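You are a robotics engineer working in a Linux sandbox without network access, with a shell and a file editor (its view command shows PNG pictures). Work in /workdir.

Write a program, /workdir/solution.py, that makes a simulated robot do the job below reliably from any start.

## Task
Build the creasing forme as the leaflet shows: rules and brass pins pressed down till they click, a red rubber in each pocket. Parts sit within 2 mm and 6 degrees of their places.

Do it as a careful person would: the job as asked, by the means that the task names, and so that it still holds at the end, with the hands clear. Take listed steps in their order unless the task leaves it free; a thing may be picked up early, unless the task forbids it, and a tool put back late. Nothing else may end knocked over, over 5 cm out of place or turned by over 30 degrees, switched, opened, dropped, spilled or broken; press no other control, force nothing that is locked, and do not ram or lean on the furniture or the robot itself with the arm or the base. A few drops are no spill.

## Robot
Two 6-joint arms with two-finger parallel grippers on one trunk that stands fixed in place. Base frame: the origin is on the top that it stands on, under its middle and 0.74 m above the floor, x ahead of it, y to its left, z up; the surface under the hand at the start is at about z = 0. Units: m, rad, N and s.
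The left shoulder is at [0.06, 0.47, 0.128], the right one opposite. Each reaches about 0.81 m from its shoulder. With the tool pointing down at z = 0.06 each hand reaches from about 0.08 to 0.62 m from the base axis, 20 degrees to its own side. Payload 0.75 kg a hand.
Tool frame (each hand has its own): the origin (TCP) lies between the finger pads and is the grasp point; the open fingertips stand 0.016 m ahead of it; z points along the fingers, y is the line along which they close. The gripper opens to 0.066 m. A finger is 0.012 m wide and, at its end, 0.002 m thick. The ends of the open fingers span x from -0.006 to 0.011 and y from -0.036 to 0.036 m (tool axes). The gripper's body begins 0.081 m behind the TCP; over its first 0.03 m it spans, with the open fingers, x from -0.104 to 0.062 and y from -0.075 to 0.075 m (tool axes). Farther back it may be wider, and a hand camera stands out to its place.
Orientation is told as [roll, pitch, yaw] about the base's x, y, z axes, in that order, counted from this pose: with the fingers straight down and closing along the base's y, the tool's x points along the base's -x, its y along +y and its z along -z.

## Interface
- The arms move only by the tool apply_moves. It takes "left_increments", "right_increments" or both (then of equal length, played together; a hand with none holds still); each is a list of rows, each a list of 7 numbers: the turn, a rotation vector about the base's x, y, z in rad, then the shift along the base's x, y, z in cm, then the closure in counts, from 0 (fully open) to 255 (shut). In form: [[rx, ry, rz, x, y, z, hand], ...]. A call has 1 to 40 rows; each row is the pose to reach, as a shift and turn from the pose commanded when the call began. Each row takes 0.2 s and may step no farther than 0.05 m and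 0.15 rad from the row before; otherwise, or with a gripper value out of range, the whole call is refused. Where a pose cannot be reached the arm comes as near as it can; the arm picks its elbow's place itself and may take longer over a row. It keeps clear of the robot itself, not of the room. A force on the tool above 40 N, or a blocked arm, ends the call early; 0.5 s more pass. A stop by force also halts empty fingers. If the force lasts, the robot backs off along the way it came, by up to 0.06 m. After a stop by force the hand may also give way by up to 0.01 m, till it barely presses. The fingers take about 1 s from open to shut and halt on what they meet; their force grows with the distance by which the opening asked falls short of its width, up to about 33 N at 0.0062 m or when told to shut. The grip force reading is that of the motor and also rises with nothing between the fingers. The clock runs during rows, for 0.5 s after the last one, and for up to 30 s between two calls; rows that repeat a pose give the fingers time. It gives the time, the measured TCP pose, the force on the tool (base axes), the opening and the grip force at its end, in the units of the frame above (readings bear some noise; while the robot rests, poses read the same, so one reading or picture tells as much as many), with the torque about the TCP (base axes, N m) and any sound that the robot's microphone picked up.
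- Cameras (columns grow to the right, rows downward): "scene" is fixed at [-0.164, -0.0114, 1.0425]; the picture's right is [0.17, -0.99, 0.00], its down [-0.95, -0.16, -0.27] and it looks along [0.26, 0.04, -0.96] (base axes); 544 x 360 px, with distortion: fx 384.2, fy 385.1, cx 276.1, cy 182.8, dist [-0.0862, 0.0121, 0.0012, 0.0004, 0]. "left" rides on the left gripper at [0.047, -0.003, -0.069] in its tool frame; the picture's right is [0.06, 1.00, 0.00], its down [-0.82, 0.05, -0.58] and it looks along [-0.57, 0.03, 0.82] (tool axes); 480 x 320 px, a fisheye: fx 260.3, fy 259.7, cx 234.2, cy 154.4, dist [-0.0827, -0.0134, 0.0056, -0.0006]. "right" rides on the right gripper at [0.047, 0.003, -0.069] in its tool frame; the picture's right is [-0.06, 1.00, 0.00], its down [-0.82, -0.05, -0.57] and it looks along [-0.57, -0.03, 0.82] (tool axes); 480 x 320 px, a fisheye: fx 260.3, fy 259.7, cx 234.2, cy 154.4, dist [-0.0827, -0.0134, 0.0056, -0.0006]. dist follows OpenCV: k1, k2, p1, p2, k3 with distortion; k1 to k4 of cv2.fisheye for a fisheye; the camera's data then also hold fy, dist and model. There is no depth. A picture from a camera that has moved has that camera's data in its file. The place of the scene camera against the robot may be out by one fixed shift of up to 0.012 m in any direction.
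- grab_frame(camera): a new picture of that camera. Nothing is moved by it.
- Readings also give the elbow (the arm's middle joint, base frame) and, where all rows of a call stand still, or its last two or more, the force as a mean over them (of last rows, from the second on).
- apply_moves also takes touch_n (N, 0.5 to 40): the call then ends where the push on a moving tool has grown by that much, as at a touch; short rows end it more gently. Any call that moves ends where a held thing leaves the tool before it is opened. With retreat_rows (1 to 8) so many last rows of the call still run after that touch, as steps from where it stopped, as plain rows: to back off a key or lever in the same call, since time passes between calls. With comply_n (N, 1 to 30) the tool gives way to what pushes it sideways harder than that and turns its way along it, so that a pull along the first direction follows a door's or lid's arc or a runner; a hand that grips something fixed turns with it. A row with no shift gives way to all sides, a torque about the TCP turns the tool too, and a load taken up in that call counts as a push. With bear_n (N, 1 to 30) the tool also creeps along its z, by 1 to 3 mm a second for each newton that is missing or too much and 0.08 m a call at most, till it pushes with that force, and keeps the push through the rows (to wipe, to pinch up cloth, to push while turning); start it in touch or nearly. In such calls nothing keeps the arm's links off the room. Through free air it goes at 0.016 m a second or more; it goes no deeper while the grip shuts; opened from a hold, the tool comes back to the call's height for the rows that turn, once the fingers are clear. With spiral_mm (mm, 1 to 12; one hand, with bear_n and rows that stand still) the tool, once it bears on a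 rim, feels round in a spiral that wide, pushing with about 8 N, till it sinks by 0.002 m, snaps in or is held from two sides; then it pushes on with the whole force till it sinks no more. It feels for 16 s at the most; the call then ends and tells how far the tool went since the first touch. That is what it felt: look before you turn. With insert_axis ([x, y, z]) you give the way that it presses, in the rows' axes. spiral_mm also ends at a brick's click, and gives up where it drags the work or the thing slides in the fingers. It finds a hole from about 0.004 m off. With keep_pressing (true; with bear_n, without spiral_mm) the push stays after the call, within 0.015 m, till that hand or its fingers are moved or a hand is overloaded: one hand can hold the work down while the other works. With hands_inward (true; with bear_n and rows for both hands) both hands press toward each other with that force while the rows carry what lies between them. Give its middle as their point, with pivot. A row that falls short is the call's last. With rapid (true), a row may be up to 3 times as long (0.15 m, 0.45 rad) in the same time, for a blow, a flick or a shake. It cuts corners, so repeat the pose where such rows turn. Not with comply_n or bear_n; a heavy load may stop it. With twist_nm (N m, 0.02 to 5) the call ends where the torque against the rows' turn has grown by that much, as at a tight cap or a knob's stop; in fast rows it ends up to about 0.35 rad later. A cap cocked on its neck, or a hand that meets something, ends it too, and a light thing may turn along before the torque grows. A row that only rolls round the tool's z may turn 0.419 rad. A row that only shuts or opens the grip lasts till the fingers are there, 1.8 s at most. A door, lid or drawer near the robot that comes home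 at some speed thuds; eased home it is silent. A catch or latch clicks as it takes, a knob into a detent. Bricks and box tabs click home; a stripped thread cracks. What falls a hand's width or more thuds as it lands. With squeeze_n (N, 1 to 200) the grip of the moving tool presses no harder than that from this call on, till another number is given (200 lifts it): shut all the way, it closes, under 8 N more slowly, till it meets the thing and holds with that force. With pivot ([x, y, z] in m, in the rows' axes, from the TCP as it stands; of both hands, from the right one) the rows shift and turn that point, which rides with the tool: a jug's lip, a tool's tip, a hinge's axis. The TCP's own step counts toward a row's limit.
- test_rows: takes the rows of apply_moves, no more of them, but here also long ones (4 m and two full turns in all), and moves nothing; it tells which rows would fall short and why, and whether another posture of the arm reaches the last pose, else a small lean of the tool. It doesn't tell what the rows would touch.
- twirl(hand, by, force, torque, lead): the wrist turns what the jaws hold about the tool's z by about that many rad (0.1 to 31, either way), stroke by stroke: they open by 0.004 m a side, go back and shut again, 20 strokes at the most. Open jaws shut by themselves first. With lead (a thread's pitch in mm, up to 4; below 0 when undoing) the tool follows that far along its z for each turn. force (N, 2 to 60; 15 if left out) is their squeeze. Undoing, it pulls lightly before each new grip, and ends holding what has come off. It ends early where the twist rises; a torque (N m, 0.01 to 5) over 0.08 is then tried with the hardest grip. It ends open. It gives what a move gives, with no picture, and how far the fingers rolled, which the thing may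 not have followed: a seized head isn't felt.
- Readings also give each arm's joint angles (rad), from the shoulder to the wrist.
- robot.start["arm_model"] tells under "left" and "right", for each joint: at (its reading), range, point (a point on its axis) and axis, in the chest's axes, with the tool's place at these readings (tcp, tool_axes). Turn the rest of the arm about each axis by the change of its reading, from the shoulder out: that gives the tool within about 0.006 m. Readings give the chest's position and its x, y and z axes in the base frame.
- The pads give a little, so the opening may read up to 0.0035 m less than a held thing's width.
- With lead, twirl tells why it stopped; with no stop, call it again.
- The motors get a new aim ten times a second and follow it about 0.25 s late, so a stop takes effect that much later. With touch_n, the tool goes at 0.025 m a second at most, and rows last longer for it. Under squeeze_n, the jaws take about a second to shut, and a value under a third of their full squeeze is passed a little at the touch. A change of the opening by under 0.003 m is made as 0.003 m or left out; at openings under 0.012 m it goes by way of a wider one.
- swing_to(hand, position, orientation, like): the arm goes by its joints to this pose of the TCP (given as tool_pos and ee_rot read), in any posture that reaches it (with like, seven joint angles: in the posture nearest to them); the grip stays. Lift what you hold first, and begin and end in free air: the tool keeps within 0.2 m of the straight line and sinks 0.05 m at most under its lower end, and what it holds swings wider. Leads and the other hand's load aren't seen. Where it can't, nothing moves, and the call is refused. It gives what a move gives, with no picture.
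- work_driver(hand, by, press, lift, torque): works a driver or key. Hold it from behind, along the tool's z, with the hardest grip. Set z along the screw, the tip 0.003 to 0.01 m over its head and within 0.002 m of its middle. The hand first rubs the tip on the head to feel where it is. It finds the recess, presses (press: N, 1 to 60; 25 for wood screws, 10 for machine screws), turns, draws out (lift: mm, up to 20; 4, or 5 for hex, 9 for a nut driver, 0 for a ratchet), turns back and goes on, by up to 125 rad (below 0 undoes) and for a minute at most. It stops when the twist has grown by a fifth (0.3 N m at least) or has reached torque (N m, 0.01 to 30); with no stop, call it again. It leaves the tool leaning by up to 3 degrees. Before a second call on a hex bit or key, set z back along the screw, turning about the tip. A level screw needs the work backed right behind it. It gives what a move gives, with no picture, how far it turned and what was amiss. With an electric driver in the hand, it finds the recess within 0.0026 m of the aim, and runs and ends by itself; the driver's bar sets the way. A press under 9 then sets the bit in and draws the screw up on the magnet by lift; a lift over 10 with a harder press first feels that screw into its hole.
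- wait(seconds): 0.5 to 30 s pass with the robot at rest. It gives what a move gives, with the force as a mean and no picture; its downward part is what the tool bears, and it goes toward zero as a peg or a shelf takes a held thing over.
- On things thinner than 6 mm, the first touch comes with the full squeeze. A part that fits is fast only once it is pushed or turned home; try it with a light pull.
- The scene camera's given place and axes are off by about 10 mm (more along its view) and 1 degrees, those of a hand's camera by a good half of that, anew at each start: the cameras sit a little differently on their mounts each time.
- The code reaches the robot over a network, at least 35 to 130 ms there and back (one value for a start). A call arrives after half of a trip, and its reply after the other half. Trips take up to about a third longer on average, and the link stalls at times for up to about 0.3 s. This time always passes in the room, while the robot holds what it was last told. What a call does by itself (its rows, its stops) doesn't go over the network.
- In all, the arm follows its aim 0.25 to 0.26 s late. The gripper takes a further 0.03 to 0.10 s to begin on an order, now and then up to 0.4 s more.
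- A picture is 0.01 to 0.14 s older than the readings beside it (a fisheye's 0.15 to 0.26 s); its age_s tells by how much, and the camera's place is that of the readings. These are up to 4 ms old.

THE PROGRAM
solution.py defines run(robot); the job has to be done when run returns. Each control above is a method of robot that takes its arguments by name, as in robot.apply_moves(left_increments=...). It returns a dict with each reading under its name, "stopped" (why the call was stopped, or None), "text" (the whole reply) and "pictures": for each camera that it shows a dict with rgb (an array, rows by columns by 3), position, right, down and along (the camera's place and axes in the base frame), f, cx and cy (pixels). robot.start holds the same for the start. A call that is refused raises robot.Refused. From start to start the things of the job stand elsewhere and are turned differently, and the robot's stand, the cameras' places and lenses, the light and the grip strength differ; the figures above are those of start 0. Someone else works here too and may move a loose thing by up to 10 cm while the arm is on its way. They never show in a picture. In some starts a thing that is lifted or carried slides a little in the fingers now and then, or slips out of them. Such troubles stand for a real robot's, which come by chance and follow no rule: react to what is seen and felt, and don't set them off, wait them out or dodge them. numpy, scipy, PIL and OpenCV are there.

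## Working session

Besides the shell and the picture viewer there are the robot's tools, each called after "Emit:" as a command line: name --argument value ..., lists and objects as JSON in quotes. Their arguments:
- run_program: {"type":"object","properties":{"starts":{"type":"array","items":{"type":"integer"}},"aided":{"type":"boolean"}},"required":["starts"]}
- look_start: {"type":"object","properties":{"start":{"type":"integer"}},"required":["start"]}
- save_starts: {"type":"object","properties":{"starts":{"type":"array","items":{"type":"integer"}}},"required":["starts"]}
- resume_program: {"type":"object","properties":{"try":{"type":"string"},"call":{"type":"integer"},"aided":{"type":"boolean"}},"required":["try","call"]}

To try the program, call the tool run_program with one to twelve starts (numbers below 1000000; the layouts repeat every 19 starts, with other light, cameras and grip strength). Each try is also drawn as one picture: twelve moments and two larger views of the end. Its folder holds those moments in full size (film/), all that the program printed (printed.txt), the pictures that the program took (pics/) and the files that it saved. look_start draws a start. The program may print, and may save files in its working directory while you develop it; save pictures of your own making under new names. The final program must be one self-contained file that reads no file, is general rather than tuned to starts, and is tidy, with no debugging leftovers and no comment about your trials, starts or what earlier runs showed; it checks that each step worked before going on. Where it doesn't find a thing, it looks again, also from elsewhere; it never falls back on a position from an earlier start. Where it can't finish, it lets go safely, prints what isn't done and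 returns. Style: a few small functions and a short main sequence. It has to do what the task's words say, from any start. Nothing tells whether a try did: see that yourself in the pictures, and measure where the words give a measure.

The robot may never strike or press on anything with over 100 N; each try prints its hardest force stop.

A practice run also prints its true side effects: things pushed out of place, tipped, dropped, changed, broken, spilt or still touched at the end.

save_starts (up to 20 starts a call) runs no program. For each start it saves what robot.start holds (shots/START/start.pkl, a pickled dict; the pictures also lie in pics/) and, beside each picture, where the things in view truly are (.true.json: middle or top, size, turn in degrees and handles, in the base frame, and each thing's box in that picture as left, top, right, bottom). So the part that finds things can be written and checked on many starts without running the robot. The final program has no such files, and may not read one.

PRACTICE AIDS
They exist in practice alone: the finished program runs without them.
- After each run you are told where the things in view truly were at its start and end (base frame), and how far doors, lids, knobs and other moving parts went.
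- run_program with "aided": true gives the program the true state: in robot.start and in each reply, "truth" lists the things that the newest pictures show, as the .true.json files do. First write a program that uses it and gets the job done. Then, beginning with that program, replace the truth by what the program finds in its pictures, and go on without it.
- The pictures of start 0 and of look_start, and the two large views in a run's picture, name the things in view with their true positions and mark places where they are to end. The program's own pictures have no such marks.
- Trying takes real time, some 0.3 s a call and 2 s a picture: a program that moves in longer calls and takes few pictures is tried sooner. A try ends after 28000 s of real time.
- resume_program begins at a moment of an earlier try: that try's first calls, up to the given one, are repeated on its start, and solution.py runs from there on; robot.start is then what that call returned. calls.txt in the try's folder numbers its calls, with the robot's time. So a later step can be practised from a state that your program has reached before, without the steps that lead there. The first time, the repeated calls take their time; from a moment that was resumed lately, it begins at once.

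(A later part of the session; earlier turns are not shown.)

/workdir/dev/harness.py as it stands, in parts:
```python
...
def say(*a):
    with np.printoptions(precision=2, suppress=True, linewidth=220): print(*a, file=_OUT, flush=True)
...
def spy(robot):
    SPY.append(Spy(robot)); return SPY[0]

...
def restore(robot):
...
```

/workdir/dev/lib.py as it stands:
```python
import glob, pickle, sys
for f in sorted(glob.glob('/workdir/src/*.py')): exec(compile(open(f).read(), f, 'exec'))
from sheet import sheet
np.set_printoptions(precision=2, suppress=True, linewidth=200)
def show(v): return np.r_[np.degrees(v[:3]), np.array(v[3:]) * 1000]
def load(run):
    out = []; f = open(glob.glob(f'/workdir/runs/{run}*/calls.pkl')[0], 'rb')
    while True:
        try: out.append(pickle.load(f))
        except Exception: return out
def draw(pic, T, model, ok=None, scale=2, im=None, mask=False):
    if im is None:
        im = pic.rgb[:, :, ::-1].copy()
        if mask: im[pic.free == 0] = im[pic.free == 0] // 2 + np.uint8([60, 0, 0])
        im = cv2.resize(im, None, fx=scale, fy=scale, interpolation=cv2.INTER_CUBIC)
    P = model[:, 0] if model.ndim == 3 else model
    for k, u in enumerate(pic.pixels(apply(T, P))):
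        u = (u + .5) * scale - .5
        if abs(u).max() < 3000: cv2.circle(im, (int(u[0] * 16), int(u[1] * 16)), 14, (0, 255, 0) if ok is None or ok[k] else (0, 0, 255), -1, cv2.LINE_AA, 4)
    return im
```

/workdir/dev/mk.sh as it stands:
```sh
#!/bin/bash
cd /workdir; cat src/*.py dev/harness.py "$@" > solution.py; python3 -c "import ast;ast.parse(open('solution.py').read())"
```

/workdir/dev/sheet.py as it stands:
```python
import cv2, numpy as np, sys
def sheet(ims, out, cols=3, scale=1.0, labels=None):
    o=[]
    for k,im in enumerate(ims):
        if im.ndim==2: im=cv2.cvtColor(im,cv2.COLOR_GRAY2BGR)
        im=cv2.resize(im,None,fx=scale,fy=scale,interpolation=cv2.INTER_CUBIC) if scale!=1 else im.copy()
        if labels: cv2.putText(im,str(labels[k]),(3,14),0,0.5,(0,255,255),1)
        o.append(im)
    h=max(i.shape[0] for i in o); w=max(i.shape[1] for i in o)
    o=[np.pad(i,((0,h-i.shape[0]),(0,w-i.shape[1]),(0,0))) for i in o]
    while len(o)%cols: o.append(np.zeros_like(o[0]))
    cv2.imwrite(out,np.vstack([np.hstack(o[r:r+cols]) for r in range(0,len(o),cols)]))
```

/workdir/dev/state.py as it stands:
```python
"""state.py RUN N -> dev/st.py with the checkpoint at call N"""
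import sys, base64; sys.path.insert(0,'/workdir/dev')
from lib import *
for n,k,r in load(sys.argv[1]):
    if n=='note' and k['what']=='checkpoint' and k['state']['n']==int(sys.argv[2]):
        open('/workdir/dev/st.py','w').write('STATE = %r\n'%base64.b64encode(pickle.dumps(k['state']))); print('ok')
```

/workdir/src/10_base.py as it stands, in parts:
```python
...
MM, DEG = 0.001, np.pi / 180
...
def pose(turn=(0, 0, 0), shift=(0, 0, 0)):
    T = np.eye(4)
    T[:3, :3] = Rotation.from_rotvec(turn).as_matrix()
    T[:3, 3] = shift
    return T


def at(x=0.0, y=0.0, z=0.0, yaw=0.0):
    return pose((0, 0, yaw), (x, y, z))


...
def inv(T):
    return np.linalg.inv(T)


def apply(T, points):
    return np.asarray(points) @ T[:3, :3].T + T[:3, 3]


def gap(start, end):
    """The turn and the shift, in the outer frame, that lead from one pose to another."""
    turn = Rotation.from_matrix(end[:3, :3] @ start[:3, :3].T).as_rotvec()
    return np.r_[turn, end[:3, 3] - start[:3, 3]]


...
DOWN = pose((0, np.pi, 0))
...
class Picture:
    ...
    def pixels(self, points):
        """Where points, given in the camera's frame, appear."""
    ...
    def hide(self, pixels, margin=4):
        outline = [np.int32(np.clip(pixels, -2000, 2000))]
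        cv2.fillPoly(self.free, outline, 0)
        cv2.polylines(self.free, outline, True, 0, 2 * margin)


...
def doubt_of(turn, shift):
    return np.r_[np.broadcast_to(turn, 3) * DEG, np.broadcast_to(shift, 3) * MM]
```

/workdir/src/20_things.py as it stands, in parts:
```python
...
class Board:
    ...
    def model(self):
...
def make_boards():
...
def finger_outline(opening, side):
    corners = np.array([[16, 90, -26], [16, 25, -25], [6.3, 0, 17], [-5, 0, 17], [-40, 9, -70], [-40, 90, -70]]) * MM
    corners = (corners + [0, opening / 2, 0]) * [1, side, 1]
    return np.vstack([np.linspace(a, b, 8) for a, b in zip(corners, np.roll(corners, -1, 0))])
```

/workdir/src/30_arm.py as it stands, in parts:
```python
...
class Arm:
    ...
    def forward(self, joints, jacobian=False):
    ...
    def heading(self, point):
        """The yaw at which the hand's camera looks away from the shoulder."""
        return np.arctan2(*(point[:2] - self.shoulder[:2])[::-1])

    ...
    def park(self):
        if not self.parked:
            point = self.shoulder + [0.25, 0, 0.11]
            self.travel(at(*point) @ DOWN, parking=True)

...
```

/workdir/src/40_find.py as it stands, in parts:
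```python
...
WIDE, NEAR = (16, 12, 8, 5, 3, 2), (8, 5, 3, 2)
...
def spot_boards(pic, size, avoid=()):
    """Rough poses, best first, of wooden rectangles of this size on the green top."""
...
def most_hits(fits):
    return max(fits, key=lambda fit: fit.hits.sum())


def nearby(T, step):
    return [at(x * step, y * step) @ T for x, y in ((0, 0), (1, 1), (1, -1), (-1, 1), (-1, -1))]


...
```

```bash
cd /workdir && grep -v '^      sight' runs/015_start0/out.txt | cut -c1-240
```

```text
survey [('forme', np.int64(738), np.float64(1.0))] [ -2.6    4.16 -86.13 164.23  15.91  11.  ]
fingers 174 0.9775280898876404 [-0.64 -0.07  0.12  3.69  1.41 -3.93]
offsets [ 1.84 -0.18  0.12 -3.76 -1.85 -2.16] [177.39   9.37] -90.22088708886606 [0.3  1.67 0.75 1.99 0.95 0.52]
survey [('forme', np.int64(704), np.float64(1.0))] [ -3.12   1.82 -90.58 169.02   6.26  20.37]
fingers 177 0.9943820224719101 [ 0.79  0.1  -0.15  2.68 -0.62  3.88]
offsets [ 2.19  0.35 -0.71 -2.16 -1.23  0.35] [169.73  13.96] -88.79207335958277 [0.19 0.92 0.19 1.58 0.98 0.22]
checkpoint 26
survey [('rack of long rules', np.int64(234), np.float64(0.64)), ('rack of short rules', np.int64(282), np.float64(0.76))] [  -0.46    0.05 -106.82  253.86 -280.36   20.9 ]
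survey [('rack of long rules', np.int64(209), np.float64(0.59)), ('rack of short rules', np.int64(177), np.float64(0.49))] [ -0.23  -0.2  -99.   270.97 311.25  18.47]
long rule [('left', np.float64(0.3), 0, array([60.,  0.]))] 0.1 s 54.7
  pick long rule [-0.13  0.26  0.13 -0.46  0.32  0.55] opening 0.0016
  hold 16 [0.08 0.   2.08] long c [0.175, -0.042, 0.053] y-90 t1 [0.041, 0.065] dz19.6
    * 77.8 heard: snap
  enter 0 miss [ 0.21 -0.05  0.09  0.46  0.22  0.29] foot [  0.37   0.43   0.14  -0.22  -0.03 -11.33] long c [0.175, -0.05, 0.017] y-90 t0 [0.005, 0.029] dz18.4
  placed long c [0.175, -0.05, 0.017] y-90 t0 [0.005, 0.028] dz65.1
checkpoint 61
long rule [('left', np.float64(0.1), 0, array([0., 0.]))] 0.0 s 82.0
  pick long rule [0.22 0.03 0.09 0.36 0.23 0.26] opening 0.0016
  hold 16 [-0.11  0.    1.24] long c [0.175, 0.018, 0.053] y-90 t0 [0.041, 0.065] dz19.8
    * 106.1 heard: snap
  enter 0 miss [-0.06 -0.01 -0.07 -0.27  0.37 -0.25] foot [  0.4    0.22   0.14  -0.16   0.01 -11.55] long c [0.175, 0.01, 0.017] y-90 t0 [0.005, 0.029] dz18.6
  placed long c [0.175, 0.01, 0.017] y-90 t0 [0.005, 0.028] dz63.4
checkpoint 90
long rule [('left', np.float64(1.1), 10, array([-40.,   0.]))] 0.1 s 110.3
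  pick long rule [ 0.16 -0.45 -0.3   0.12 -0.41  0.57] opening 0.0016
  hold 8 [ 0.18 -0.    0.57] long c [0.175, 0.057, 0.053] y-90 t0 [0.041, 0.065] dz19.7
  enter 0 miss [-0.24  0.07  0.06 -0.34 -0.21 -0.8 ] foot [ 0.01  0.15  0.23 -0.5  -0.16 -7.29] long c [0.175, 0.05, 0.023] y-90 t8 [0.006, 0.04] dz19.6
  press 8  [2.0, -4.6, 21.0] long c [0.175, 0.05, 0.023] y-90 t8 [0.005, 0.04] dz18.2
  press 14  [2.5, -2.6, 23.3] long c [0.175, 0.05, 0.023] y-90 t8 [0.005, 0.04] dz17.9
  press 18  [6.0, -7.3, 26.9] long c [0.175, 0.05, 0.023] y-90 t8 [0.005, 0.04] dz17.2
  placed long c [0.175, 0.05, 0.023] y-90 t8 [0.005, 0.04] dz58.2
  home [ 0.27 -0.27 -0.15  1.11 -0.12  1.61]
    * 153.2 stopped in row 5 (left hand): the force on the tool passed its limit at 40 N (the readings are from after the stop); the commanded pose is now the measured one
  clicked False
checkpoint 133
long rule [('left', np.float64(1.1), 10, array([-100.,    0.]))] 0.0 s 154.7
  pick long rule [-0.18 -0.18  0.   -0.16  0.56  0.19] opening 0.0016
  hold 8 [ 0.22 -0.    0.68] long c [0.175, 0.118, 0.053] y-90 t1 [0.041, 0.065] dz19.2
  enter 0 miss [ 0.05  0.01 -0.07  0.01 -0.12 -0.02] foot [-0.71  0.    0.22  0.92 -1.41 -1.17] long c [0.176, 0.109, 0.029] y-90 t1 [0.017, 0.04] dz18.4
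  hold 8 [ 0.1 -0.   0.3] long c [0.175, 0.119, 0.053] y-90 t0 [0.041, 0.065] dz19.4
  enter 1 miss [-0.44  0.2  -0.29 -0.63  0.08 -1.34] foot [-0.85 -0.24  0.56  0.81 -0.89 -1.38] long c [0.175, 0.109, 0.028] y-89 t1 [0.016, 0.041] dz19.0
  hold 8 [ 0.2 -0.   0.6] long c [0.175, 0.117, 0.053] y-90 t1 [0.04, 0.065] dz18.6
  enter 2 miss [ 0.06  0.08 -0.09  0.21 -0.6  -0.71] foot [  0.23   0.42   0.42   0.47   0.08 -10.8 ] long c [0.175, 0.11, 0.018] y-90 t1 [0.006, 0.031] dz19.0
    * 199.2 heard: snap
  press 8 snap [1.9, -0.7, 16.6] long c [0.175, 0.11, 0.017] y-90 t0 [0.005, 0.028] dz18.4
  placed long c [0.175, 0.11, 0.017] y-90 t0 [0.005, 0.028] dz62.4
checkpoint 183
medium rule [('right', np.float64(3.6), 20, array([ 30., -85.]))] 0.3 s 203.3
  pick medium rule [-0.11 -0.02  0.2   0.45  0.19  0.2 ] opening 0.0016
  hold 16 [-0.76  0.    1.28] medium [0.08, -0.019, 0.053] y-90 t1 [0.041, 0.065] dz21.7
  enter 0 miss [-0.1   0.24 -0.37  0.08  0.63  1.52] foot [ -0.21   0.33   0.27  -0.25   0.18 -10.14] medium [0.09, -0.02, 0.018] y-90 t0 [0.006, 0.03] dz20.5
    * 232.4 heard: snap
  press 8 snap [0.5, 0.9, 14.8] medium [0.09, -0.02, 0.017] y-90 t0 [0.005, 0.028] dz20.8
  placed medium [0.09, -0.02, 0.017] y-90 t0 [0.005, 0.028] dz65.4
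checkpoint 214
medium rule [('right', np.float64(2.2), 20, array([-70.,  85.]))] 0.2 s 206.8
  pick medium rule [ 0.28  0.31  0.07 -0.09 -0.31  0.54] opening 0.0016
  hold 11 [-0.07  0.    2.85] medium [0.251, 0.082, 0.053] y-90 t0 [0.041, 0.064] dz20.1
  enter 0 miss [-0.07  0.01  0.09 -0.38  0.63 -0.8 ] foot [-0.1   0.72 -0.07 -0.66 -0.21 -9.87] medium [0.26, 0.08, 0.018] y-90 t1 [0.005, 0.03] dz20.4
    * 260.1 heard: snap
  press 8 snap [2.7, 9.0, 17.0] medium [0.26, 0.08, 0.017] y-90 t0 [0.005, 0.028] dz20.7
  placed medium [0.26, 0.08, 0.017] y-90 t0 [0.005, 0.028] dz65.9
checkpoint 242
medium rule [('right', np.float64(1.7), 10, array([-70.,  47.]))] 0.1 s 206.8
  pick medium rule [ 0.3   0.28  0.14 -0.15 -0.57  0.16] opening 0.0016
  hold 8 [0.08 0.   0.41] medium [0.213, 0.081, 0.052] y-90 t1 [0.04, 0.064] dz21.6
  enter 0 miss [ 0.11 -0.02  0.05  0.33  0.53 -0.73] foot [ 0.    0.57  0.28 -0.23  0.03 -9.78] medium [0.222, 0.08, 0.018] y-90 t2 [0.005, 0.03] dz21.2
    * 290.1 heard: snap
  press 8 snap [-1.2, -6.2, 14.1] medium [0.222, 0.08, 0.017] y-90 t0 [0.005, 0.028] dz20.7
  placed medium [0.222, 0.08, 0.017] y-90 t0 [0.005, 0.028] dz64.8
checkpoint 272
medium rule [('right', np.float64(1.9), 0, array([ 30., -47.]))] 0.0 s 206.8
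  pick medium rule [-0.04  0.01 -0.    0.58  0.22 -0.02] opening 0.0016
  hold 16 [ 1.52 -0.    1.52] medium [0.119, -0.018, 0.054] y90 t0 [0.042, 0.066] dz18.0
  enter 0 miss [ 0.02 -0.01  0.01 -0.38  0.46  0.26] foot [ -0.14   0.4   -0.17  -0.01  -0.04 -10.47] medium [0.128, -0.02, 0.018] y90 t1 [0.006, 0.03] dz18.3
    * 333.2 heard: snap
  press 8 snap [0.0, 7.3, 18.1] medium [0.128, -0.02, 0.017] y90 t0 [0.005, 0.028] dz18.3
  placed medium [0.128, -0.02, 0.017] y90 t0 [0.005, 0.028] dz63.6
checkpoint 302
short rule [('right', np.float64(0.0), 0, array([-20., -47.]))] 0.1 s 206.8
  pick short rule [-0.22 -0.17  0.23  0.11 -0.19 -0.22] opening 0.0016
  hold 16 [ 0.6  -0.    0.96] short  [0.119, 0.032, 0.052] y-90 t0 [0.04, 0.064] dz18.9
  enter 0 miss [-0.14 -0.16 -0.    0.09 -0.52  0.73] foot [ 0.17  0.07  0.07 -0.27 -0.16 -9.14] short  [0.128, 0.03, 0.019] y-90 t0 [0.007, 0.031] dz18.6
    * 361.9 heard: snap
  press 8 snap [1.7, 10.6, 19.9] short  [0.128, 0.03, 0.017] y-90 t0 [0.005, 0.028] dz17.9
  placed short  [0.128, 0.03, 0.017] y-90 t0 [0.005, 0.028] dz63.6
checkpoint 330
short rule [('right', np.float64(0.0), 0, array([-20.,  47.]))] 0.1 s 206.8
  pick short rule [-0.15  0.15 -0.09 -0.02  0.21 -0.2 ] opening 0.0016
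  hold 15 [ 1.19 -0.    0.73] short  [0.213, 0.033, 0.052] y-90 t0 [0.041, 0.064] dz18.8
    * 389.7 heard: snap
  enter 0 miss [-0.   -0.06  0.42 -0.36 -0.14 -0.95] foot [  0.19   0.15  -0.28  -0.04  -0.17 -12.14] short  [0.222, 0.03, 0.017] y-90 t0 [0.005, 0.028] dz18.0
  placed short  [0.222, 0.03, 0.017] y-90 t0 [0.005, 0.028] dz63.7
checkpoint 357
short rule [('right', np.float64(0.0), 0, array([80., 47.]))] 0.0 s 206.8
  pick short rule [-0.05 -0.04 -0.03 -0.68  0.48  0.14] opening 0.0016
  hold 16 [ 0.62 -0.    1.12] short  [0.213, -0.068, 0.053] y-90 t0 [0.041, 0.064] dz18.8
  enter 0 miss [-0.2  -0.15  0.32  0.28  0.25 -0.27] foot [  0.17   0.02  -0.23  -0.47  -0.11 -10.62] short  [0.222, -0.07, 0.018] y-90 t0 [0.006, 0.029] dz18.4
    * 418.0 heard: snap
  press 8 snap [1.0, 0.2, 17.0] short  [0.222, -0.07, 0.017] y-90 t0 [0.005, 0.028] dz18.5
  placed short  [0.222, -0.07, 0.017] y-90 t0 [0.005, 0.028] dz63.2
checkpoint 385
short rule [('right', np.float64(0.0), 0, array([ 80., -47.]))] 0.0 s 206.8
  pick short rule [-0.26  0.27  0.16  0.12 -0.39 -0.08] opening 0.0016
  hold 16 [ 0.66 -0.    1.19] short  [0.119, -0.067, 0.052] y-90 t1 [0.041, 0.064] dz19.4
  enter 0 miss [-0.01  0.23  0.4  -0.22  0.45 -0.45] foot [  0.1    0.07   0.06  -0.51   0.16 -10.11] short  [0.128, -0.07, 0.018] y-90 t1 [0.006, 0.03] dz19.3
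    * 446.8 heard: snap
  press 8 snap [1.8, 6.5, 17.8] short  [0.128, -0.07, 0.017] y-90 t0 [0.005, 0.028] dz18.9
  placed short  [0.128, -0.07, 0.017] y-90 t0 [0.005, 0.028] dz64.1
checkpoint 415
rubber 69 0.72 [  0.21  -0.03 -29.44  36.33 -91.91  15.67]
rubber [('left', np.float64(4.6), 0, array([-70.,   0.]))] 0.2 s 206.8
    * 471.0 left hand out of reach, approached as far as the arm can: row 37 (row 37: the arm would meet the robot's body; short by 0.004 m and 0.017 rad)
```

View /workdir/runs/015_start0/film.png

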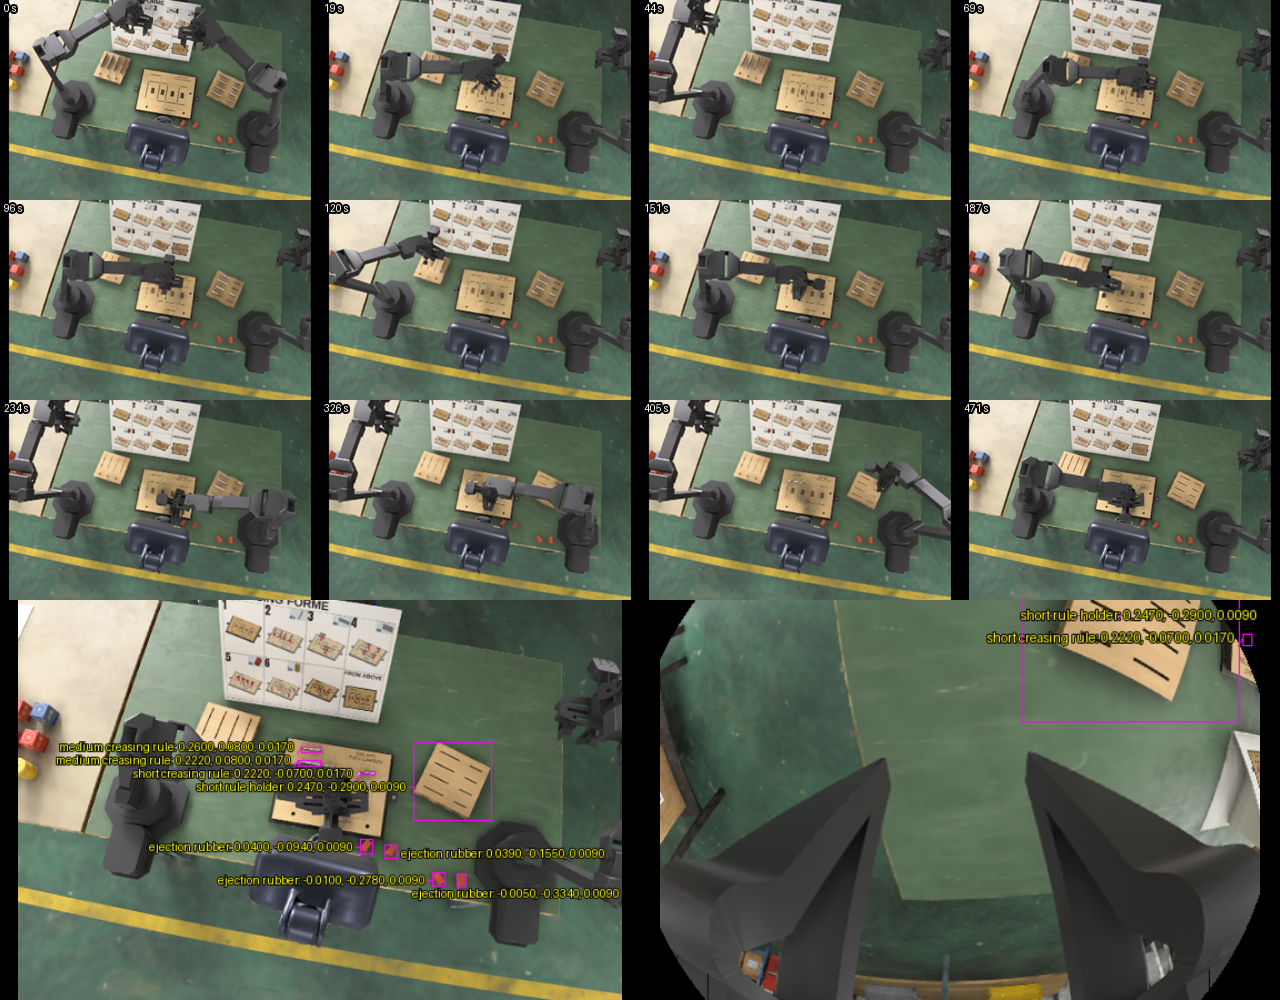

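```bash
cd /workdir && cat > dev/seq.py <<'EOF'
"""seq.py RUN FROM TO [cols scale] -> v/a.png with the hand pictures taken in calls FROM..TO"""
import sys; sys.path.insert(0,'/workdir/dev')
from lib import *
L=[x for x in load(sys.argv[1]) if x[0]!='note']
ims=[];lab=[]
for i,(n,k,r) in enumerate(L):
    if n=='grab_frame' and int(sys.argv[2])<=i<=int(sys.argv[3]):
        ims.append(r['pictures'][k['camera']]['rgb'][:,:,::-1]); lab.append(i)
cols=int(sys.argv[4]) if len(sys.argv)>4 else 3; sc=float(sys.argv[5]) if len(sys.argv)>5 else 1
sheet(ims,'/workdir/v/a.png',cols,sc,lab); print(lab)
EOF
python3 dev/seq.py 015 112 160 4 0.8; sed -n '/checkpoint 90/,/checkpoint 183/p' runs/015_start0/out.txt | grep -v rack | cut -c1-170
```

```text
[113, 115, 117, 126, 128, 130, 135, 137, 139, 141, 146, 148, 150, 152, 154, 156, 159]
checkpoint 90
long rule [('left', np.float64(1.1), 10, array([-40.,   0.]))] 0.1 s 110.3
  pick long rule [ 0.16 -0.45 -0.3   0.12 -0.41  0.57] opening 0.0016
      sight forme 418 0.93 [ 0.24 -0.05  0.01 -0.17  0.44 -0.76]
  hold 8 [ 0.18 -0.    0.57] long c [0.175, 0.057, 0.053] y-90 t0 [0.041, 0.065] dz19.7
      sight forme 394 0.92 [-0.04 -0.02 -0.06  0.03 -0.41  0.31]
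      sight forme 318 0.90 [0.01 0.01 0.09 0.9  0.47 0.06]
      sight forme 285 0.89 [ 0.01  0.07  0.05 -0.69 -0.15 -0.27]
      sight forme 278 0.89 [ 0.07 -0.04 -0.01 -0.09  0.19 -0.04]
      sight forme 270 0.89 [-0.17 -0.05 -0.05  0.35 -0.66  0.42]
      sight forme 275 0.89 [-0.01  0.12  0.09 -0.1  -0.09 -0.13]
      sight forme 239 0.91 [ 0.1  -0.01 -0.07 -0.33 -0.04 -0.48]
  enter 0 miss [-0.24  0.07  0.06 -0.34 -0.21 -0.8 ] foot [ 0.01  0.15  0.23 -0.5  -0.16 -7.29] long c [0.175, 0.05, 0.023] y-90 t8 [0.006, 0.04] dz19.6
  press 8  [2.0, -4.6, 21.0] long c [0.175, 0.05, 0.023] y-90 t8 [0.005, 0.04] dz18.2
  press 14  [2.5, -2.6, 23.3] long c [0.175, 0.05, 0.023] y-90 t8 [0.005, 0.04] dz17.9
  press 18  [6.0, -7.3, 26.9] long c [0.175, 0.05, 0.023] y-90 t8 [0.005, 0.04] dz17.2
  placed long c [0.175, 0.05, 0.023] y-90 t8 [0.005, 0.04] dz58.2
      sight forme 275 0.84 [-0.03  0.32  0.01  2.98  3.03  0.49]
      sight forme 227 0.79 [-0.02  0.03 -0.04 -0.27 -0.12  0.47]
      sight forme 212 0.77 [ 0.03  0.    0.03 -0.24 -0.04 -0.32]
  home [ 0.27 -0.27 -0.15  1.11 -0.12  1.61]
    * 153.2 stopped in row 5 (left hand): the force on the tool passed its limit at 40 N (the readings are from after the stop); the commanded pose is now the measured on
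  clicked False
checkpoint 133
long rule [('left', np.float64(1.1), 10, array([-100.,    0.]))] 0.0 s 154.7
  pick long rule [-0.18 -0.18  0.   -0.16  0.56  0.19] opening 0.0016
      sight forme 297 0.78 [ 0.11 -0.4   0.   -2.49 -2.31 -0.13]
  hold 8 [ 0.22 -0.    0.68] long c [0.175, 0.118, 0.053] y-90 t1 [0.041, 0.065] dz19.2
      sight forme 250 0.74 [-0.12 -0.02 -0.   -0.31 -0.71  0.25]
      sight forme 179 0.81 [ 0.08  0.08  0.   -0.29  0.55 -0.22]
      sight forme 153 0.78 [-0.12  0.03  0.08  0.33 -0.22  0.08]
      sight forme 152 0.78 [ 0.03 -0.04  0.   -0.23 -0.    0.28]
      sight forme 143 0.73 [-0.1  -0.07 -0.12  0.05 -0.4  -0.16]
  enter 0 miss [ 0.05  0.01 -0.07  0.01 -0.12 -0.02] foot [-0.71  0.    0.22  0.92 -1.41 -1.17] long c [0.176, 0.109, 0.029] y-90 t1 [0.017, 0.04] dz18.4
  hold 8 [ 0.1 -0.   0.3] long c [0.175, 0.119, 0.053] y-90 t0 [0.041, 0.065] dz19.4
      sight forme 247 0.73 [ 0.18 -0.03  0.05  0.2  -0.2  -0.28]
      sight forme 214 0.74 [0.03 0.01 0.05 0.25 0.66 0.25]
      sight forme 165 0.72 [-0.    0.02 -0.04 -0.23 -0.2   0.31]
      sight forme 151 0.72 [-0.05  0.06  0.1   0.02  0.32  0.03]
      sight forme 132 0.71 [-0.01 -0.11 -0.06 -0.29 -0.15 -0.41]
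  enter 1 miss [-0.44  0.2  -0.29 -0.63  0.08 -1.34] foot [-0.85 -0.24  0.56  0.81 -0.89 -1.38] long c [0.175, 0.109, 0.028] y-89 t1 [0.016, 0.041] dz19.0
  hold 8 [ 0.2 -0.   0.6] long c [0.175, 0.117, 0.053] y-90 t1 [0.04, 0.065] dz18.6
      sight forme 248 0.74 [ 0.08  0.01  0.02  0.25  0.09 -0.26]
      sight forme 181 0.81 [-0.15  0.01  0.02  0.11 -0.12  1.05]
      sight forme 165 0.81 [ 0.04  0.06 -0.08 -0.68 -0.18 -0.67]
      sight forme 148 0.79 [0.01 0.01 0.08 0.23 0.2  0.02]
      sight forme 100 0.69 [ 0.04 -0.04 -0.13 -0.31 -0.01 -0.2 ]
  enter 2 miss [ 0.06  0.08 -0.09  0.21 -0.6  -0.71] foot [  0.23   0.42   0.42   0.47   0.08 -10.8 ] long c [0.175, 0.11, 0.018] y-90 t1 [0.006, 0.031] dz19.0
    * 199.2 heard: snap
  press 8 snap [1.9, -0.7, 16.6] long c [0.175, 0.11, 0.017] y-90 t0 [0.005, 0.028] dz18.4
  placed long c [0.175, 0.11, 0.017] y-90 t0 [0.005, 0.028] dz62.4
checkpoint 183
```

View /workdir/v/a.png

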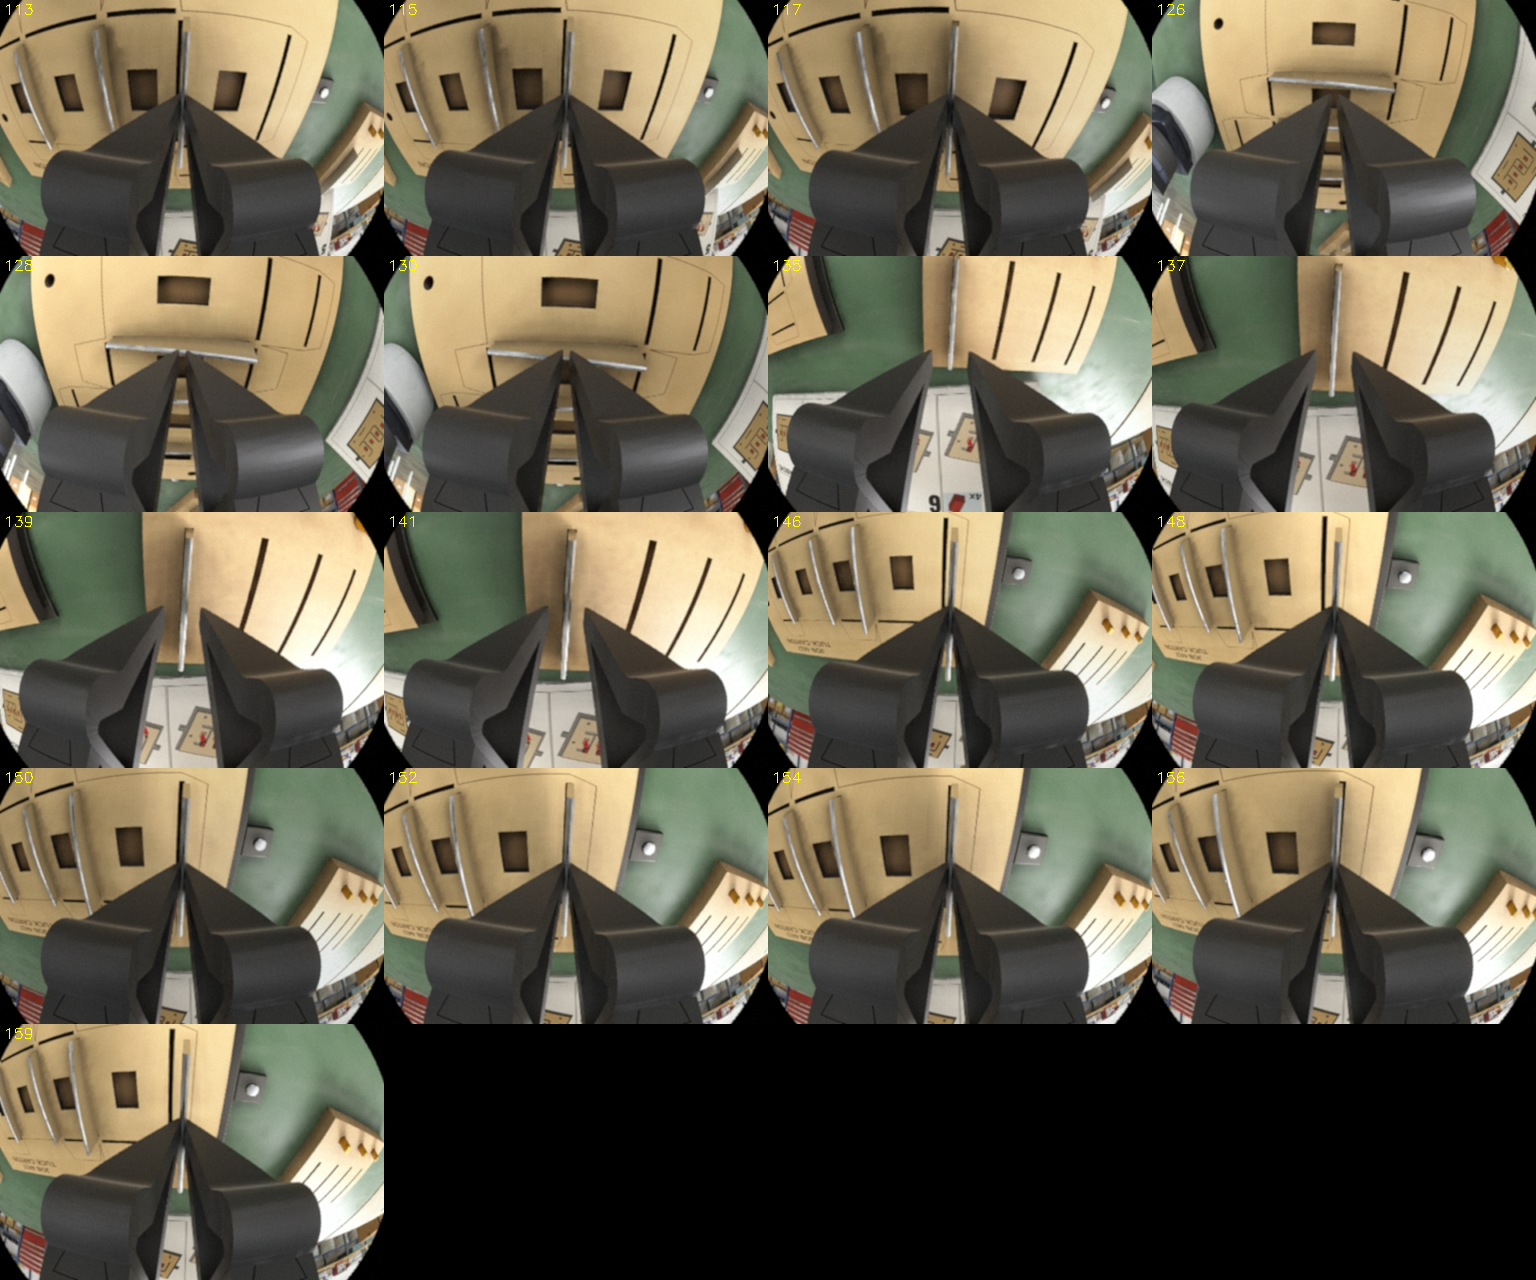

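```bash
cd /workdir && python3 dev/state.py 015 415 && cat > dev/e10.py <<'EOF'
def run(robot):
    robot = spy(robot)
    arms, forme, racks = restore(robot)[:3]
    for a in arms: a.park()
    first = True
    for arm in arms:
        here = arm.forward(arm.aim); sg = 1 if arm.side == 'left' else -1
        for lean in (0, 25):
          for yaw in (0, 45, 90, -45, -90, 135, -135):
            for line in ('y', 'x', 'd'):
                pts = {'y': [(0.03, sg * y) for y in np.arange(0.22, -0.02, -0.01)], 'x': [(x, -sg * 0.0) for x in np.arange(0.2, -0.02, -0.01)], 'd': [(x, -sg * 0.1) for x in np.arange(0.2, -0.02, -0.01)]}[line]
                Ts = []
                for p in pts:
                    p = np.r_[p, 0.025]
                    Ts.append(at(*p, arm.heading(p)) @ pose((0, -lean * DEG, 0)) @ at(yaw=yaw * DEG) @ DOWN)
                mid = at(*((here[:3, 3] + Ts[0][:3, 3]) / 2), arm.heading(Ts[0][:3, 3])) @ DOWN
                rows = [[*(gap(here, T) * [1, 1, 1, 100, 100, 100]).tolist(), 200] for T in [mid] + Ts]
                r = robot.test_rows(**{arm.side + '_increments': rows})
                if first: say(r); first = False
                say(arm.side, lean, yaw, line, r['text'][:330].replace('\n', ' | '))
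EOF
dev/mk.sh dev/st.py dev/e10.py
```

```text
ok
```

Emit:
resume_program --try "015_start0" --call 415 --aided true

```text
start 0: the program ran to its end; ended at 458 s after 85 calls; force stops 1, the hardest at 40 N; side effects: none; picture: runs/016_start0/film.png
truly, at the start (base frame, m): ejection rubber middle [0.04, -0.094, 0.009], turned -118.0 degrees; ejection rubber middle [0.039, -0.155, 0.009], turned -115.0 degrees; ejection rubber middle [-0.01, -0.278, 0.009], turned -51.0 degrees; ejection rubber middle [-0.005, -0.334, 0.009], turned -84.0 degrees; long creasing rule middle [0.297, 0.363, 0.022], turned -99.0 degrees; long creasing rule middle [0.292, 0.327, 0.022], turned -99.0 degrees; long creasing rule middle [0.286, 0.291, 0.022], turned -99.0 degrees; long creasing rule middle [0.281, 0.256, 0.022], turned -99.0 degrees; medium creasing rule middle [0.209, -0.238, 0.022], turned -108.0 degrees; medium creasing rule middle [0.243, -0.25, 0.022], turned -108.0 degrees; medium creasing rule middle [0.277, -0.261, 0.022], turned -108.0 degrees; medium creasing rule middle [0.312, -0.272, 0.022], turned -108.0 degrees; short creasing rule middle [0.186, -0.309, 0.022], turned -108.0 degrees; short creasing rule middle [0.22, -0.32, 0.022], turned -108.0 degrees; short creasing rule middle [0.254, -0.331, 0.022], turned -108.0 degrees; short creasing rule middle [0.289, -0.342, 0.022], turned -108.0 degrees
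truly, at the end (base frame, m): ejection rubber middle [0.04, -0.094, 0.009], turned -118.0 degrees; ejection rubber middle [0.039, -0.155, 0.009], turned -115.0 degrees; ejection rubber middle [-0.01, -0.278, 0.009], turned -51.0 degrees; ejection rubber middle [-0.005, -0.334, 0.009], turned -84.0 degrees; long creasing rule middle [0.175, 0.01, 0.017], turned -90.0 degrees; long creasing rule middle [0.175, -0.05, 0.017], turned -90.0 degrees; long creasing rule middle [0.175, 0.05, 0.023], turned -90.0 degrees; long creasing rule middle [0.175, 0.11, 0.017], turned -90.0 degrees; medium creasing rule middle [0.09, -0.02, 0.017], turned -90.0 degrees; medium creasing rule middle [0.26, 0.08, 0.017], turned -90.0 degrees; medium creasing rule middle [0.222, 0.08, 0.017], turned -90.0 degrees; medium creasing rule middle [0.128, -0.02, 0.017], turned 90.0 degrees; short creasing rule middle [0.128, 0.03, 0.017], turned -90.0 degrees; short creasing rule middle [0.222, 0.03, 0.017], turned -90.0 degrees; short creasing rule middle [0.222, -0.07, 0.017], turned -90.0 degrees; short creasing rule middle [0.128, -0.07, 0.017], turned -90.0 degrees
```

```bash
cd /workdir && head -c 2500 runs/016_start0/out.txt; echo; python3 - <<'EOF'
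import sys,re; sys.path.insert(0,'/workdir/dev')
from lib import *
L=[r['text'] for n,k,r in load('016') if n=='test_rows']
lab=[(s,l,y,ln) for s in 'LR' for l in (0,25) for y in (0,45,90,-45,-90,135,-135) for ln in 'yxd']
for i in range(0,len(L),3):
    out=[]
    for t in L[i:i+3]:
        m=re.findall(r'rows? (\d+)[^;:]*: ([^;]*)',t)
        out.append('%-45s'%((m[0][0]+' '+m[0][1][:38]) if m else 'ok'))
    print(lab[i][:3],*out)
EOF
```

```text
{'stopped': None, 'text': "left hand would fall short: row 12, 13, 14, 15, 16, 17, 18, 19, 20, 21, 22, 23, 24, 25 (row 12: the arm would meet the robot's body; short by 0.005 m and 0.0 rad; no clear posture reaches the last pose from here)", 'left hand would fall short': "row 12, 13, 14, 15, 16, 17, 18, 19, 20, 21, 22, 23, 24, 25 (row 12: the arm would meet the robot's body; short by 0.005 m and 0.0 rad; no clear posture reaches the last pose from here)", 'truth': [{'name': 'ejection rubber', 'centre': [0.04, -0.094, 0.009], 'size': [0.016, 0.028, 0.018], 'yaw': -118.0, 'tilt': 0, 'foot_top_z': [0.0, 0.018]}, {'name': 'ejection rubber', 'centre': [0.039, -0.155, 0.009], 'size': [0.016, 0.028, 0.018], 'yaw': -115.0, 'tilt': 0, 'foot_top_z': [0.0, 0.018]}, {'name': 'ejection rubber', 'centre': [-0.01, -0.278, 0.009], 'size': [0.016, 0.028, 0.018], 'yaw': -51.0, 'tilt': 0, 'foot_top_z': [0.0, 0.018]}, {'name': 'ejection rubber', 'centre': [-0.005, -0.334, 0.009], 'size': [0.016, 0.028, 0.018], 'yaw': -84.0, 'tilt': 0, 'foot_top_z': [0.0, 0.018]}, {'name': 'long creasing rule', 'centre': [0.175, 0.01, 0.017], 'size': [0.003, 0.084, 0.023], 'yaw': -90.0, 'tilt': 0, 'foot_top_z': [0.005, 0.028]}, {'name': 'long creasing rule', 'centre': [0.175, -0.05, 0.017], 'size': [0.003, 0.084, 0.023], 'yaw': -90.0, 'tilt': 0, 'foot_top_z': [0.005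, 0.028]}, {'name': 'long creasing rule', 'centre': [0.175, 0.05, 0.023], 'size': [0.003, 0.084, 0.023], 'yaw': -90.0, 'tilt': 8, 'foot_top_z': [0.005, 0.04]}, {'name': 'long creasing rule', 'centre': [0.175, 0.11, 0.017], 'size': [0.003, 0.084, 0.023], 'yaw': -90.0, 'tilt': 0, 'foot_top_z': [0.005, 0.028]}, {'name': 'medium creasing rule', 'centre': [0.09, -0.02, 0.017], 'size': [0.054, 0.003, 0.023], 'yaw': -90.0, 'tilt': 0, 'foot_top_z': [0.005, 0.028]}, {'name': 'medium creasing rule', 'centre': [0.26, 0.08, 0.017], 'size': [0.054, 0.003, 0.023], 'yaw': -90.0, 'tilt': 0, 'foot_top_z': [0.005, 0.028]}, {'name': 'medium creasing rule', 'centre': [0.222, 0.08, 0.017], 'size': [0.054, 0.003, 0.023], 'yaw': -90.0, 'tilt': 0, 'foot_top_z': [0.005, 0.028]}, {'name': 'medium creasing rule', 'centre': [0.128, -0.02, 0.017], 'size': [0.054, 0.003, 0.023], 'yaw': 90.0, 'tilt': 0, 'foot_top_z': [0.005, 0.028]}, {'name': 'short creasing rule', 'centre': [0.128, 0.03, 0.017], 'size': [0.034, 0.003, 0.023], 'yaw': -90.0, 'tilt': 0, 'foot_top_z': [0.005, 0.028]}, {'name': 'short creasing rule', 'centre': [0.222, 0.03, 0.017], 'size': [0.034, 0.
('L', 0, 0) 12 the arm would meet the robot's body        13 the arm would meet the robot's body        21 the arm would meet the robot's body       
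('L', 0, 45) 16 the arm would meet the robot's body        15 the arm would meet the robot's body        21 the arm would meet the robot's body       
('L', 0, 90) 15 the arm would meet the robot's body        15 the arm would meet the robot's body        21 the arm would meet the robot's body       
('L', 0, -45) 15 the arm would meet the robot's body        14 the arm would meet the robot's body        21 the arm would meet the robot's body       
('L', 0, -90) 2 joint 6 at its end (1 is at the should      11 the arm would meet the robot's body        13 joint 6 at its end (1 is at the should    
('L', 0, 135) 18 the arm would meet the robot's body        15 the arm would meet the robot's body        21 the arm would meet the robot's body       
('L', 0, -135) 2 joint 6 at its end (1 is at the should      2 joint 6 at its end (1 is at the should      2 joint 6 at its end (1 is at the should     
('L', 25, 0) 19 the arm would meet the robot's body        13 the arm would meet the robot's body        19 the arm would meet the robot's body       
('L', 25, 45) 18 the arm would meet the robot's body        14 the arm would meet the robot's body        16 the arm would meet the robot's body       
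('L', 25, 90) 18 the arm would meet the robot's body        15 the arm would meet the robot's body        17 the arm would meet the robot's body       
('L', 25, -45) 19 the arm would meet the robot's body        14 the arm would meet the robot's body        14 the arm would meet the robot's body       
('L', 25, -90) 2 joint 6 at its end (1 is at the should      11 the arm would meet the robot's body        13 joint 6 at its end (1 is at the should    
('L', 25, 135) 19 the arm would meet the robot's body        14 the arm would meet the robot's body        14 the arm would meet the robot's body       
('L', 25, -135) 2 the arm would meet the robot's body         2 joint 6 at its end (1 is at the should      2 joint 6 at its end (1 is at the should     
('R', 0, 0) 13 the arm would meet the robot's body        13 the arm would meet the robot's body        21 the arm would meet the robot's body       
('R', 0, 45) 15 the arm would meet the robot's body        15 the arm would meet the robot's body        21 the arm would meet the robot's body       
('R', 0, 90) 2 joint 6 at its end (1 is at the should      11 the arm would meet the robot's body        15 joint 6 at its end (1 is at the should    
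('R', 0, -45) 16 the arm would meet the robot's body        15 the arm would meet the robot's body        21 the arm would meet the robot's body       
('R', 0, -90) 15 the arm would meet the robot's body        15 the arm would meet the robot's body        21 the arm would meet the robot's body       
('R', 0, 135) 2 joint 6 at its end (1 is at the should      2 joint 6 at its end (1 is at the should      2 joint 6 at its end (1 is at the should     
('R', 0, -135) 18 the arm would meet the robot's body        15 the arm would meet the robot's body        21 the arm would meet the robot's body       
('R', 25, 0) 19 the arm would meet the robot's body        13 the arm would meet the robot's body        19 the arm would meet the robot's body       
('R', 25, 45) 19 the arm would meet the robot's body        14 the arm would meet the robot's body        14 the arm would meet the robot's body       
('R', 25, 90) 2 joint 6 at its end (1 is at the should      12 the arm would meet the robot's body        15 the arm would meet the robot's body       
('R', 25, -45) 18 the arm would meet the robot's body        15 the arm would meet the robot's body        16 the arm would meet the robot's body       
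('R', 25, -90) 18 the arm would meet the robot's body        15 the arm would meet the robot's body        18 the arm would meet the robot's body       
('R', 25, 135) 2 the arm would meet the robot's body         2 joint 6 at its end (1 is at the should      2 joint 6 at its end (1 is at the should     
('R', 25, -135) 19 the arm would meet the robot's body        15 the arm would meet the robot's body        14 the arm would meet the robot's body       
```

```bash
cd /workdir && cat > dev/t5.py <<'EOF'
import sys,json; sys.path.insert(0,'/workdir/dev')
from lib import *
L=load('015'); forme,racks=make_boards()
cams={};P=[];i=0
for n,k,r in L:
    if n=='apply_moves': rep=r
    if n=='grab_frame': P.append((i,k['camera'],r,rep))
    if n=='note' and k['what']=='sight': cams[P[-1][1]]=k['camera']
    if n!='note': i+=1
ims=[]
for i,side,r,rep in P:
    if not 26<i<40 or side=='scene': continue
    pic=Picture(r['pictures'][side])
    for s in (1,-1): pic.hide(pic.pixels(apply(inv(cams[side]), finger_outline(rep[side+'_opening'], s))),3)
    spot=spot_boards(pic,racks[0].size)[0]
    b=racks[side=='right']
    fit=most_hits(b.fit(pic,inv(pic.pose)@T@at(yaw=turn*np.pi/2),doubt_of(4,30),WIDE) for T in nearby(spot,9*MM) for turn in range(4))
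    print(i,side,fit.hits.sum(),fit.share)
    ims.append(draw(pic,fit.pose,b.model(),fit.hits,4)[100:1000,560:1400])
sheet(ims[:2],'/workdir/v/a.png',2,1)
EOF
python3 dev/t5.py; python3 - <<'EOF'
import json,glob,numpy as np
for s in range(19):
    R={}
    for f in glob.glob(f'/workdir/shots/{s}/pics/*.true.json'):
        d=json.load(open(f)); d=d if isinstance(d,list) else d.get('things',d)
        for t in d:
            if 'rubber' in t['name']: R[tuple(t['centre'][:2])]=t
    print(s,[(c,round(float(np.hypot(*c)),2),round(float(np.hypot(c[0]-.06,abs(c[1])-.47)),2)) for c in R])
EOF
```

```text
30 right 282 0.7580645161290323
34 left 208 0.5875706214689266
36 left 188 0.6962962962962963
38 left 163 0.6965811965811965
0 [((0.04, -0.094), 0.1, 0.38), ((0.039, -0.155), 0.16, 0.32), ((-0.01, -0.278), 0.28, 0.2), ((-0.005, -0.334), 0.33, 0.15)]
1 [((0.032, -0.115), 0.12, 0.36), ((0.002, -0.272), 0.27, 0.21), ((0.073, -0.222), 0.23, 0.25), ((0.061, -0.329), 0.33, 0.14)]
2 [((0.091, -0.15), 0.18, 0.32), ((0.017, -0.121), 0.12, 0.35), ((0.017, -0.198), 0.2, 0.28), ((0.09, -0.276), 0.29, 0.2)]
3 [((0.346, 0.154), 0.38, 0.43), ((0.243, 0.319), 0.4, 0.24), ((0.293, 0.278), 0.4, 0.3), ((0.185, 0.473), 0.51, 0.13)]
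4 [((0.033, -0.192), 0.19, 0.28), ((0.018, -0.126), 0.13, 0.35), ((-0.014, -0.268), 0.27, 0.22), ((0.039, -0.286), 0.29, 0.19)]
5 [((0.562, 0.158), 0.58, 0.59), ((0.562, 0.217), 0.6, 0.56), ((0.598, 0.274), 0.66, 0.57), ((0.541, 0.373), 0.66, 0.49)]
6 [((0.067, -0.202), 0.21, 0.27), ((0.097, -0.158), 0.19, 0.31), ((0.008, -0.242), 0.24, 0.23), ((0.093, -0.26), 0.28, 0.21)]
7 [((0.068, -0.207), 0.22, 0.26), ((0.007, -0.247), 0.25, 0.23), ((0.019, -0.319), 0.32, 0.16), ((0.136, -0.281), 0.31, 0.2)]
8 [((0.017, -0.253), 0.25, 0.22), ((0.003, -0.297), 0.3, 0.18), ((0.124, -0.249), 0.28, 0.23)]
9 [((0.01, -0.209), 0.21, 0.27), ((0.002, -0.273), 0.27, 0.21), ((0.082, -0.282), 0.29, 0.19), ((0.067, -0.353), 0.36, 0.12)]
10 [((0.142, -0.185), 0.23, 0.3), ((0.122, -0.261), 0.29, 0.22)]
11 [((0.101, -0.204), 0.23, 0.27), ((0.159, -0.235), 0.28, 0.26), ((0.135, -0.281), 0.31, 0.2), ((0.075, -0.255), 0.27, 0.22)]
12 [((0.163, 0.119), 0.2, 0.37), ((0.346, 0.098), 0.36, 0.47), ((0.252, 0.139), 0.29, 0.38), ((0.318, 0.321), 0.45, 0.3)]
13 [((0.317, 0.09), 0.33, 0.46), ((0.257, 0.16), 0.3, 0.37), ((0.345, 0.254), 0.43, 0.36), ((0.274, 0.218), 0.35, 0.33)]
14 [((0.335, 0.089), 0.35, 0.47), ((0.34, 0.205), 0.4, 0.39), ((0.356, 0.281), 0.45, 0.35), ((0.283, 0.215), 0.36, 0.34)]
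15 [((0.082, -0.154), 0.17, 0.32), ((0.126, -0.305), 0.33, 0.18)]
16 [((0.025, -0.092), 0.1, 0.38), ((0.144, -0.305), 0.34, 0.19), ((0.069, -0.227), 0.24, 0.24), ((0.016, -0.252), 0.25, 0.22)]
17 [((0.022, -0.178), 0.18, 0.29), ((-0.001, -0.224), 0.22, 0.25), ((0.041, -0.32), 0.32, 0.15), ((0.127, -0.348), 0.37, 0.14)]
18 [((0.016, -0.107), 0.11, 0.37), ((0.135, -0.275), 0.31, 0.21), ((0.132, -0.324), 0.35, 0.16), ((0.091, -0.267), 0.28, 0.21)]
```

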